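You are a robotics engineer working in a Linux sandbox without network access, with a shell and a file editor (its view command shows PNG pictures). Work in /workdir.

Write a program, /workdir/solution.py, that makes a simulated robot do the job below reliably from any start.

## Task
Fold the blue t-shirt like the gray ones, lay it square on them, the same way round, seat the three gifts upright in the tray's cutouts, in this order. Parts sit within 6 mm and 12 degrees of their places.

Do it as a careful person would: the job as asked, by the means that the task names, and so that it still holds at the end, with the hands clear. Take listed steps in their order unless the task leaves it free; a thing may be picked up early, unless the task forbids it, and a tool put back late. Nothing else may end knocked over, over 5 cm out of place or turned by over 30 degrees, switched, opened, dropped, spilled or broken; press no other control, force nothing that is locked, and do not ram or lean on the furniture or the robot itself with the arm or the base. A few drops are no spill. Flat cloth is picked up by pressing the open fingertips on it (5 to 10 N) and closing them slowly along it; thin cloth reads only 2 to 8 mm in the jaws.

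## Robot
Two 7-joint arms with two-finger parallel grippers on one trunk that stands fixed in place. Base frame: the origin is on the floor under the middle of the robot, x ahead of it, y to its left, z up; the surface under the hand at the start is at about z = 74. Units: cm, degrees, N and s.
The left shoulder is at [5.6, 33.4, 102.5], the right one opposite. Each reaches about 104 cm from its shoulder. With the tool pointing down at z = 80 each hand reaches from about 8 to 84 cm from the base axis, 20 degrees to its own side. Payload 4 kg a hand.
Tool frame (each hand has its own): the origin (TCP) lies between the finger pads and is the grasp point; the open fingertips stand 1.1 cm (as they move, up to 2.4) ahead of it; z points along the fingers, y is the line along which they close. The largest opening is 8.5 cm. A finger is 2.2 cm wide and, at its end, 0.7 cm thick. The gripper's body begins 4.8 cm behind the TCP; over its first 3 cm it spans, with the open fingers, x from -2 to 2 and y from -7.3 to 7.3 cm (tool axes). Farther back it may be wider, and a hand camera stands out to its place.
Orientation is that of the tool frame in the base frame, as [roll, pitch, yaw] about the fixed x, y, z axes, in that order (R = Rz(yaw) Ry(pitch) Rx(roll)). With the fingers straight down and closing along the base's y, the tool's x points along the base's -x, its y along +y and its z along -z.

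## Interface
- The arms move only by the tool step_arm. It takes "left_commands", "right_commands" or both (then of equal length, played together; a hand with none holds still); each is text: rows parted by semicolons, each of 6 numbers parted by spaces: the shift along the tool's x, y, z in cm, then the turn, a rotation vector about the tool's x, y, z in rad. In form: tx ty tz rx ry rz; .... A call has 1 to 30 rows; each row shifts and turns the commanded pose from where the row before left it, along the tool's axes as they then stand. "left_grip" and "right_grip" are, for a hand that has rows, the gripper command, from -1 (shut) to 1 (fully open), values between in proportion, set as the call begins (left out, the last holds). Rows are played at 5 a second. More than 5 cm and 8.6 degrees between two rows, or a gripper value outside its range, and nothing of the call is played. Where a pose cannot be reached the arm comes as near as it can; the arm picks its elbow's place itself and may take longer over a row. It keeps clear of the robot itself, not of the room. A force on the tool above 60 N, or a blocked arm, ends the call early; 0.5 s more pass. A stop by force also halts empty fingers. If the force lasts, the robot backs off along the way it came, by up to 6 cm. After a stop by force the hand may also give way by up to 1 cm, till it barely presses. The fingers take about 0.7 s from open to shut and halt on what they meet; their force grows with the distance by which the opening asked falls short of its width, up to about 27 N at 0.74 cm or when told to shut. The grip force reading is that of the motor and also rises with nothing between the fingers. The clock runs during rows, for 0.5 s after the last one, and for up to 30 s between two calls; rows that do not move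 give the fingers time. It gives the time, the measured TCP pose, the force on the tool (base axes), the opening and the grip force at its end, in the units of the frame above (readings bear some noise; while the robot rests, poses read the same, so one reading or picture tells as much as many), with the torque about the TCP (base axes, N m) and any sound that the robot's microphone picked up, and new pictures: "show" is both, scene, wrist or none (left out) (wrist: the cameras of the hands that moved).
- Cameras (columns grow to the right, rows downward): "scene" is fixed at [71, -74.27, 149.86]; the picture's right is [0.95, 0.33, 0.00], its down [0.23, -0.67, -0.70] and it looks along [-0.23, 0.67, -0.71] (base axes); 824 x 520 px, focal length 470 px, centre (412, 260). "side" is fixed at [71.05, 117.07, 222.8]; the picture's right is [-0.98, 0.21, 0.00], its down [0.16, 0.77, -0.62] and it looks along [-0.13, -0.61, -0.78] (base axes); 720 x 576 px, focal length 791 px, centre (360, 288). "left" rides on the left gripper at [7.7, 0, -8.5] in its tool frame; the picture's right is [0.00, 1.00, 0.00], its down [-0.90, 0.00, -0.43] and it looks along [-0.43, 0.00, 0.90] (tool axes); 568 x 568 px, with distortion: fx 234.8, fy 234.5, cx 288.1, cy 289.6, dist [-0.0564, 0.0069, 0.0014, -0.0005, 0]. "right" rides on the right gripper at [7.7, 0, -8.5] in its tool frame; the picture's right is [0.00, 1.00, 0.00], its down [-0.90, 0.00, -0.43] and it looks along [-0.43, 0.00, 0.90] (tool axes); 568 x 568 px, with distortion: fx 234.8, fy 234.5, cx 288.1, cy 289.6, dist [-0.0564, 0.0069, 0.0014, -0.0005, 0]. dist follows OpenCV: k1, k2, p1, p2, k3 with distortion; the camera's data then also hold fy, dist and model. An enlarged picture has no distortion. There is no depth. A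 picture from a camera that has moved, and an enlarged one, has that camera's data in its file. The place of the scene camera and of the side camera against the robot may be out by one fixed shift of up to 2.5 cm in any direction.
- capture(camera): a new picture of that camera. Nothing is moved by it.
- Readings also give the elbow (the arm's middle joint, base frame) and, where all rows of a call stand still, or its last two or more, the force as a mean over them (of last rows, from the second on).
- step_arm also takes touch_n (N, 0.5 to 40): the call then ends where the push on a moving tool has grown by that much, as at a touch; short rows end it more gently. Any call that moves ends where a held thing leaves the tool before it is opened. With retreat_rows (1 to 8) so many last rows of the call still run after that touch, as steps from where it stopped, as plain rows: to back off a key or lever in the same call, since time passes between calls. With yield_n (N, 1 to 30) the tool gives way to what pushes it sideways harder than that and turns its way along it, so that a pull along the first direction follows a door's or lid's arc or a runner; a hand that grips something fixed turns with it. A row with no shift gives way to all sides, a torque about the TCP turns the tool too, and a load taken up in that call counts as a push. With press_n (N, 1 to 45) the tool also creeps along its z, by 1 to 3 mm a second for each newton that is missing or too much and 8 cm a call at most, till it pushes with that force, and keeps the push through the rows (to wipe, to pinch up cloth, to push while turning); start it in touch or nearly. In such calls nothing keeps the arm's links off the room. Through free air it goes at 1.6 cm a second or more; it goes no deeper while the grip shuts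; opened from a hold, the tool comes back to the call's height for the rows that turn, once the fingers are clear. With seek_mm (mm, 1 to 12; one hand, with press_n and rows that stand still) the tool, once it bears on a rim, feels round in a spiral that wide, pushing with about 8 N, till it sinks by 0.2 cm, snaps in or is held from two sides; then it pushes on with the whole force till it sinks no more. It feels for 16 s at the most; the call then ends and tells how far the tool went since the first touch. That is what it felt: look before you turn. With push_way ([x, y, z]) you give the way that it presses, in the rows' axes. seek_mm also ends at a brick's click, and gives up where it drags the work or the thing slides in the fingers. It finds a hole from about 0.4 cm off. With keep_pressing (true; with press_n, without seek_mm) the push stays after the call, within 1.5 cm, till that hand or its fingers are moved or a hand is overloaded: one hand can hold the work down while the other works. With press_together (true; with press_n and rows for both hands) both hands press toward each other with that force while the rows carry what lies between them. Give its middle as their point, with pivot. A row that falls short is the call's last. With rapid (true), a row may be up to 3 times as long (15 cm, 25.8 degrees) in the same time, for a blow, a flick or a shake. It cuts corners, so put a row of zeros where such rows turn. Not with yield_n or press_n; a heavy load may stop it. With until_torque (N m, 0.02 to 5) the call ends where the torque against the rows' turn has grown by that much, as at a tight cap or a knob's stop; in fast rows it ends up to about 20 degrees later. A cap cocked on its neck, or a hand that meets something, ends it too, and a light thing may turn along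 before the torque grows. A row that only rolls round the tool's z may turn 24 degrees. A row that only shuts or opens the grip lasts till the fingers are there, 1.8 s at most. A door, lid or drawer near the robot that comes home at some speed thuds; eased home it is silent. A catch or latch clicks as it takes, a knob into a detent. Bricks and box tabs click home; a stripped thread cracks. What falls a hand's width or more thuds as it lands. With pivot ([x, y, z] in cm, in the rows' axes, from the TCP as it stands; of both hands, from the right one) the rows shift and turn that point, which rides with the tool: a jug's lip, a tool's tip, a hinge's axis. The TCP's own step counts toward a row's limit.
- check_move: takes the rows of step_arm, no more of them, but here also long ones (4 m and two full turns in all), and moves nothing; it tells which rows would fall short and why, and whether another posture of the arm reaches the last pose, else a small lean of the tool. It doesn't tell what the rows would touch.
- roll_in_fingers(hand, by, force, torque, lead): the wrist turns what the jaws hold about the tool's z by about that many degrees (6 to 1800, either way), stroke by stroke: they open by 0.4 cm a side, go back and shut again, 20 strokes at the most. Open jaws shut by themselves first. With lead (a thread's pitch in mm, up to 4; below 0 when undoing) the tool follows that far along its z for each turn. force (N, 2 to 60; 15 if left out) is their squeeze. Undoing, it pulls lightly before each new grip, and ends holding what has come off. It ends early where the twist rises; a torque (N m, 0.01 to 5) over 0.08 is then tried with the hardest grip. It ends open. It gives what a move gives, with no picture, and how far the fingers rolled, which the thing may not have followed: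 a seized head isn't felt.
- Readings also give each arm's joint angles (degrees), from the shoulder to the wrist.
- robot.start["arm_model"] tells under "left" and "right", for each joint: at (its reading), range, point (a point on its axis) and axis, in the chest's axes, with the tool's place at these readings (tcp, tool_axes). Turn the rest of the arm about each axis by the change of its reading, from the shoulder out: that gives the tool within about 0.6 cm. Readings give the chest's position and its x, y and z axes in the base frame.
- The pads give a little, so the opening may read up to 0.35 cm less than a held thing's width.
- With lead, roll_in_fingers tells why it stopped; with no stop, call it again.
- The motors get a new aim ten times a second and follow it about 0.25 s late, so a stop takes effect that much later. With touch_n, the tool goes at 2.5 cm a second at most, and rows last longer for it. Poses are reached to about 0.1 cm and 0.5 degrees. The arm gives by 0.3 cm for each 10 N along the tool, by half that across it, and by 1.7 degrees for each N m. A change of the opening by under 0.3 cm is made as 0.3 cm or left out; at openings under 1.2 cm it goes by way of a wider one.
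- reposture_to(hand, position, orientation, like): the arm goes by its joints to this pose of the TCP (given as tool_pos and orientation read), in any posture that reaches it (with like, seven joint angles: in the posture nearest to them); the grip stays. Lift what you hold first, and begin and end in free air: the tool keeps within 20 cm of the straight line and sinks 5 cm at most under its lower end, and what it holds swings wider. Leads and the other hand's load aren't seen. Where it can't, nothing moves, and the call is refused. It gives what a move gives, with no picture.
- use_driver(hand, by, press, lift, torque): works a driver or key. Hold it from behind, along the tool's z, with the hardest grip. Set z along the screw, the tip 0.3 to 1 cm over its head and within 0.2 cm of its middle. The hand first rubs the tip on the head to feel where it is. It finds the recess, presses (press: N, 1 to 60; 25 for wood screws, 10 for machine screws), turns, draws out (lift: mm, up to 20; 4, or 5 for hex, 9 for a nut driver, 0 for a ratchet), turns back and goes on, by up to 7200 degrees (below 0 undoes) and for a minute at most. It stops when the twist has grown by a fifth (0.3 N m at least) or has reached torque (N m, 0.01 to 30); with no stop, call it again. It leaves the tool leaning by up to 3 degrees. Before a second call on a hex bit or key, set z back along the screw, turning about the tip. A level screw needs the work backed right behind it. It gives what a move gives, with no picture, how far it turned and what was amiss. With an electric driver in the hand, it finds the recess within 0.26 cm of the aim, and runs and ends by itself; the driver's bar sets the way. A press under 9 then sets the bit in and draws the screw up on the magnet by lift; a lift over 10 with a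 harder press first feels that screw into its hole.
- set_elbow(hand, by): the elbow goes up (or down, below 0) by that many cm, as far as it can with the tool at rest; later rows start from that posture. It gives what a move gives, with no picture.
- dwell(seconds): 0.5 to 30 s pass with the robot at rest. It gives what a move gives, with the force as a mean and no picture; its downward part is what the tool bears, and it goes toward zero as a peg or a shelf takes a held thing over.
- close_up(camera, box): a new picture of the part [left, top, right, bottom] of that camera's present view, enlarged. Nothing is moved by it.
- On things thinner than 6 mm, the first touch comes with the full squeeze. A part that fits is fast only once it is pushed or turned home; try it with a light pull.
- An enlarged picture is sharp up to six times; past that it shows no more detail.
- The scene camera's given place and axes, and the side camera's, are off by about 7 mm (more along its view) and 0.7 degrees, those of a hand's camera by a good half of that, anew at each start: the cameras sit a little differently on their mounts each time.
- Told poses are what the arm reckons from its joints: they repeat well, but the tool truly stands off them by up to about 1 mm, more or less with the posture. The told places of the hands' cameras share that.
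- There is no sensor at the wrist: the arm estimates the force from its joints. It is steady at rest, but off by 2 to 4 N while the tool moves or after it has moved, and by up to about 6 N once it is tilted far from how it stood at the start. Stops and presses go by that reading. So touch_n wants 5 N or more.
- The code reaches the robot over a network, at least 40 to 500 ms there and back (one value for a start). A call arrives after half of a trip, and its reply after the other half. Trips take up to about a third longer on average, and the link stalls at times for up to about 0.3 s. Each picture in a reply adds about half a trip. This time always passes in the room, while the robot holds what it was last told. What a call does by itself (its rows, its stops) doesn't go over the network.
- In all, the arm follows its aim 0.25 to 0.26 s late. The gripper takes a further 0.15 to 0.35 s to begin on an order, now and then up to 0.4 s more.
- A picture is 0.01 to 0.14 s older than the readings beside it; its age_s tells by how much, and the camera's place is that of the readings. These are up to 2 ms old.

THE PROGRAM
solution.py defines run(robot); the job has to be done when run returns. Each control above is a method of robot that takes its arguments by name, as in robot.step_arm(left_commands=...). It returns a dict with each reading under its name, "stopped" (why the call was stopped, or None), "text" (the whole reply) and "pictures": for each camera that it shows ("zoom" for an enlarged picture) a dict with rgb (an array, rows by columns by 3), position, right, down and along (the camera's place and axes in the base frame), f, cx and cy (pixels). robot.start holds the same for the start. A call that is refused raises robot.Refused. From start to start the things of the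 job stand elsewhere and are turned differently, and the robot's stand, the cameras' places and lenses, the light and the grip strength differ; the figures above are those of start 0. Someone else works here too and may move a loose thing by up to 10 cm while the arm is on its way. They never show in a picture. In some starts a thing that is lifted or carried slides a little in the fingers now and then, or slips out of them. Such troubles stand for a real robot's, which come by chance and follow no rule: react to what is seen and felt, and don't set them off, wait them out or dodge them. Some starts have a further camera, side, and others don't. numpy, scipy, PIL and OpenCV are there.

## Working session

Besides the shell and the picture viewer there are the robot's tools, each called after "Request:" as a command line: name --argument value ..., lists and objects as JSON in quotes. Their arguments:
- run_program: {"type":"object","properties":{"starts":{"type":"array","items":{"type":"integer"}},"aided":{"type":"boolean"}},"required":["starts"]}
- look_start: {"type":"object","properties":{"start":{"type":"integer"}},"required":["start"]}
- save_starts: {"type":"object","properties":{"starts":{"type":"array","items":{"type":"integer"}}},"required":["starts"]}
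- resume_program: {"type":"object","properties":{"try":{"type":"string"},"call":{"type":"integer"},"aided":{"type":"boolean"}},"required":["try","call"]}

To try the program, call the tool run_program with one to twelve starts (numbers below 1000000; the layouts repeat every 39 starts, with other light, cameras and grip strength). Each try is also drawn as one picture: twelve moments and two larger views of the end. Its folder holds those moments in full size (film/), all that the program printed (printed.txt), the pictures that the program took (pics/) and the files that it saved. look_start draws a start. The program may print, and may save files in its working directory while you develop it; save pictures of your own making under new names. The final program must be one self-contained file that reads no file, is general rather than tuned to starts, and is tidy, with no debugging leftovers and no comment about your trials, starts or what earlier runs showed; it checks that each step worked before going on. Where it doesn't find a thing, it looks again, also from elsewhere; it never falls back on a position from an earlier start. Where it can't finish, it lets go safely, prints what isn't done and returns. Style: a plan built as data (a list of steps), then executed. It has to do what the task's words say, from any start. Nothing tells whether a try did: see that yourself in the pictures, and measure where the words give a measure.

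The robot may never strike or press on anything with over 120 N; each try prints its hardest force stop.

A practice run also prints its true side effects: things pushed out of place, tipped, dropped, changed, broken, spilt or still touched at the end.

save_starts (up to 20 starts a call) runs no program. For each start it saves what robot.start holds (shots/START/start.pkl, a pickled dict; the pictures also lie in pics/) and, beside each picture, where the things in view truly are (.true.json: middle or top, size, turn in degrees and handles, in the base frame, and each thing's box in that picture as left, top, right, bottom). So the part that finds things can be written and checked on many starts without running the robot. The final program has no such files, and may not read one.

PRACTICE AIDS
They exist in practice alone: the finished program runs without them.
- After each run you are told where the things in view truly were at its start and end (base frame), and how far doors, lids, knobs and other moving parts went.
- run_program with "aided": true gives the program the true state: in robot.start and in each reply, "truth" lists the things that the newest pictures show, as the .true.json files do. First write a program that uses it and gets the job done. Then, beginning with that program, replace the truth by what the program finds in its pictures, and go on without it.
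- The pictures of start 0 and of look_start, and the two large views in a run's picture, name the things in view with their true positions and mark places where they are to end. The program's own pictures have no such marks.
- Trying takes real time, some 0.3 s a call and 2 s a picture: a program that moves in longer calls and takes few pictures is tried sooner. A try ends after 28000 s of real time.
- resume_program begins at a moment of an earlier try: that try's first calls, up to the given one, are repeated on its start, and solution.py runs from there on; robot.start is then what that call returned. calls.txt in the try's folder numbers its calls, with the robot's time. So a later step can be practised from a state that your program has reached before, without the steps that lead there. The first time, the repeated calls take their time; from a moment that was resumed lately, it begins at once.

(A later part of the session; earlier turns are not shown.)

View /tmp/m.png

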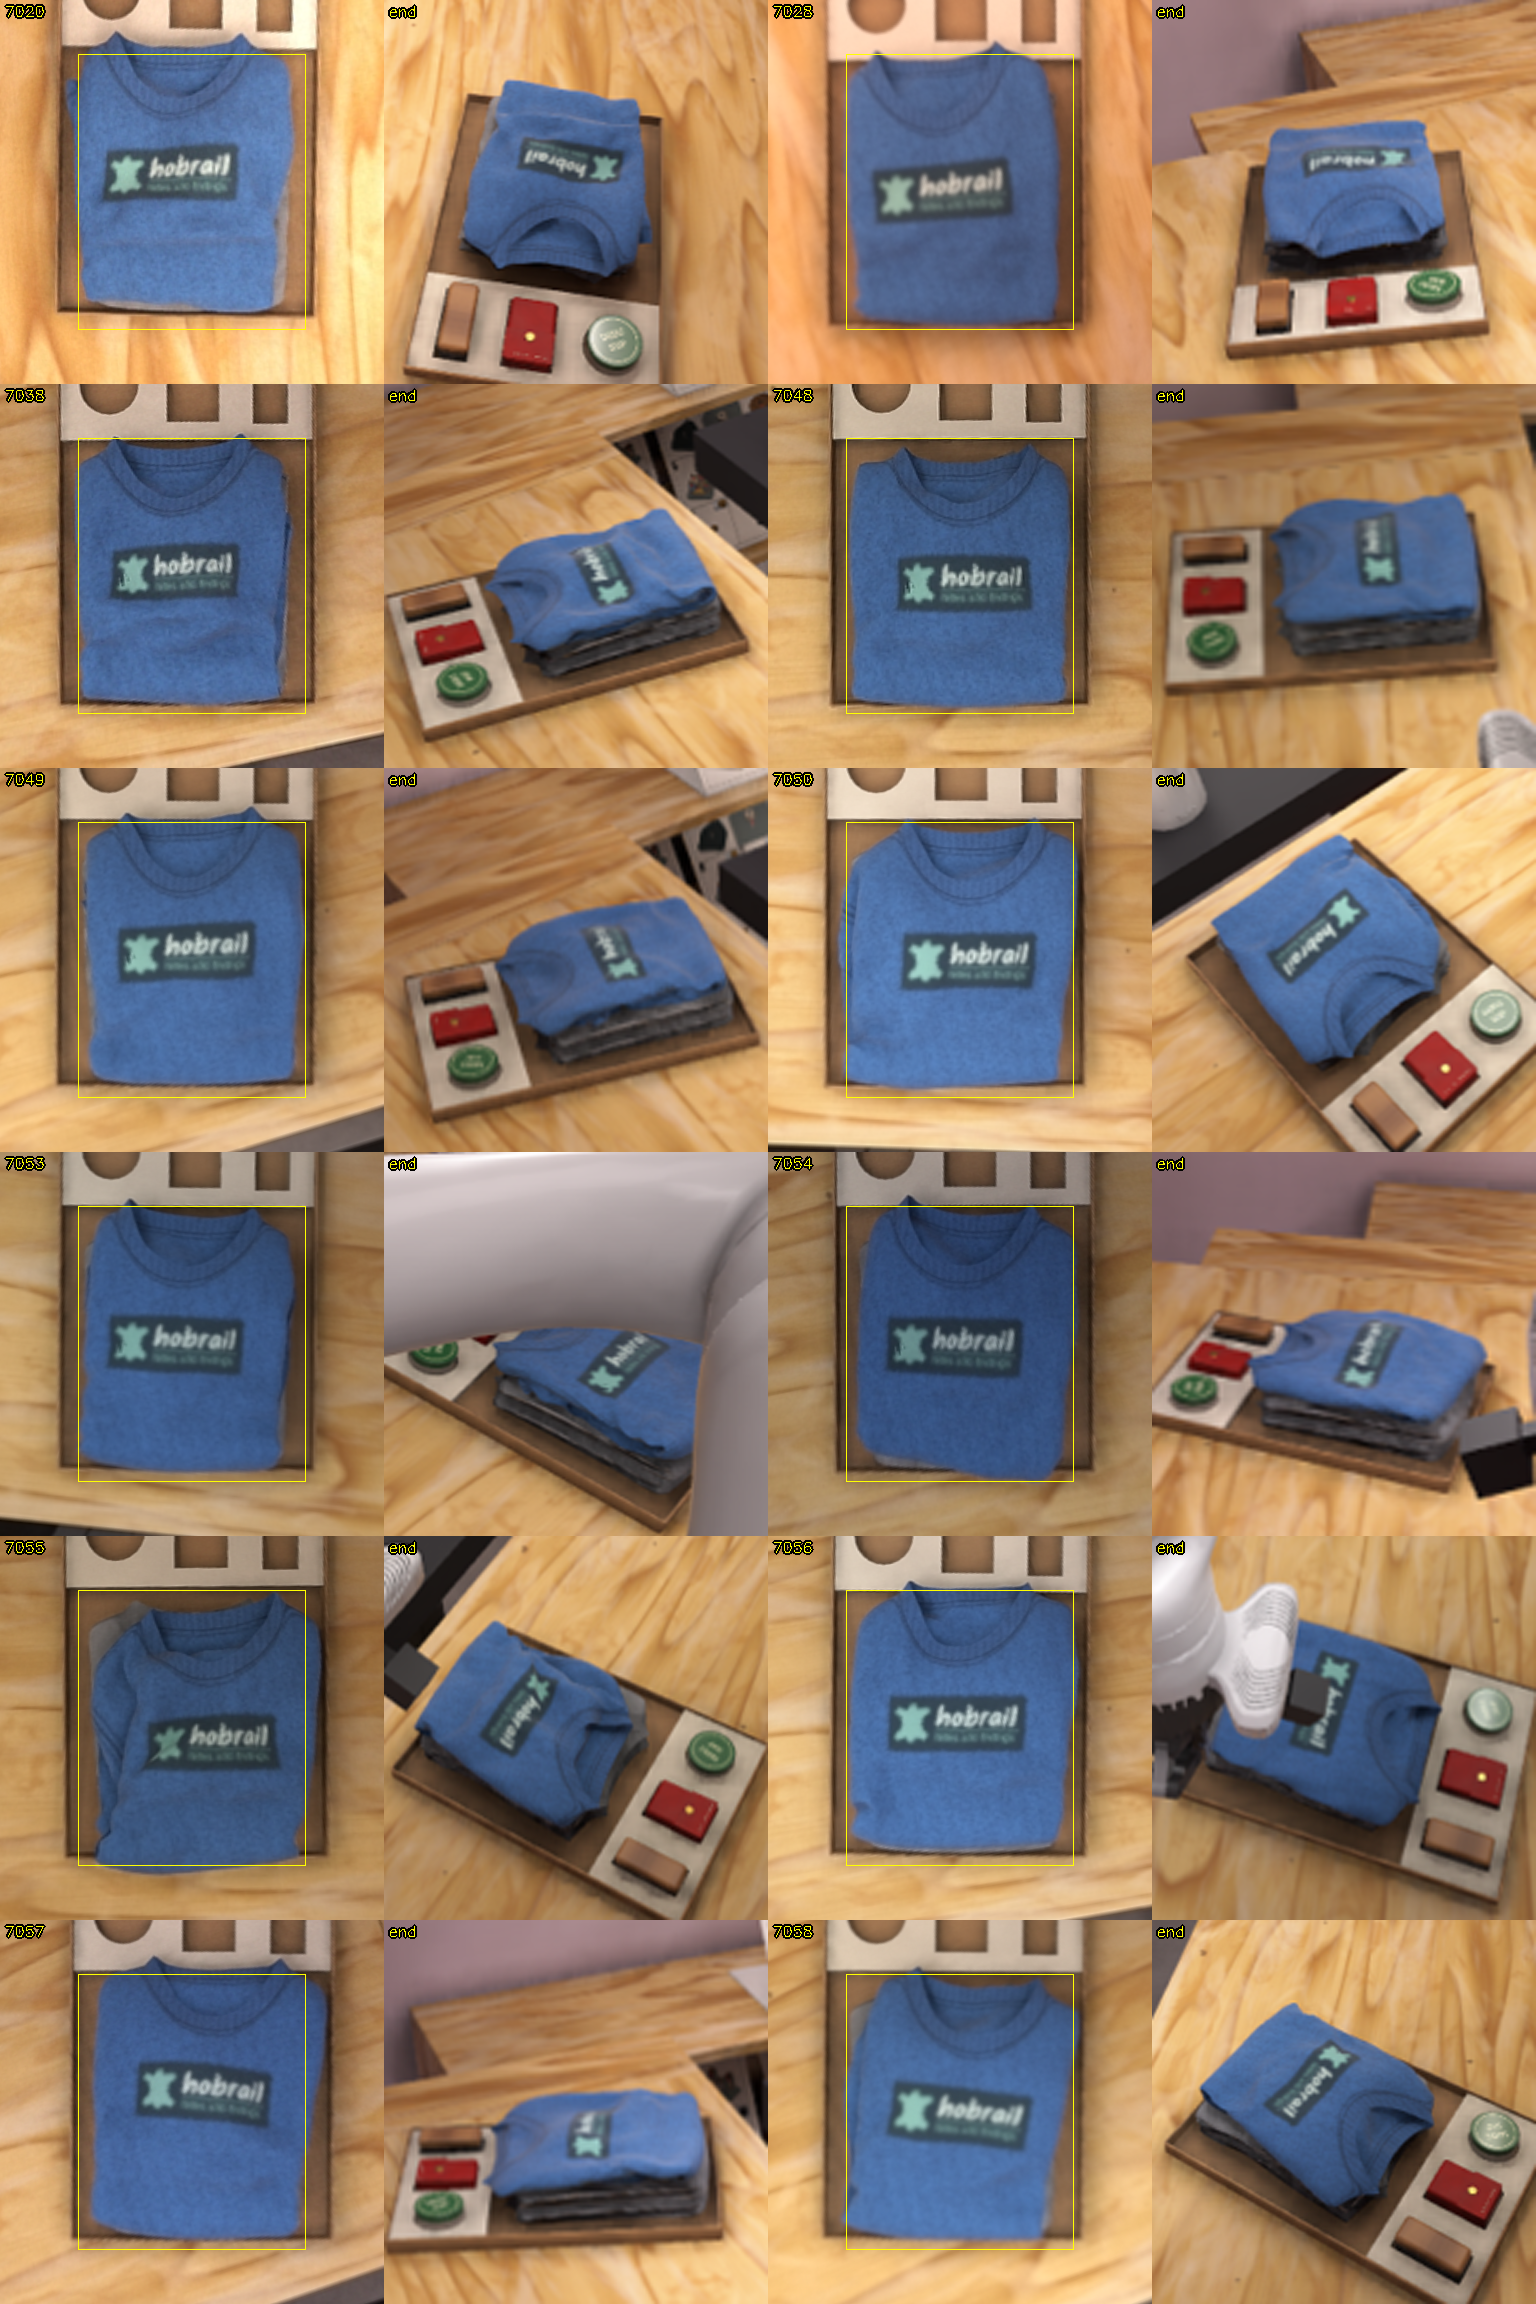

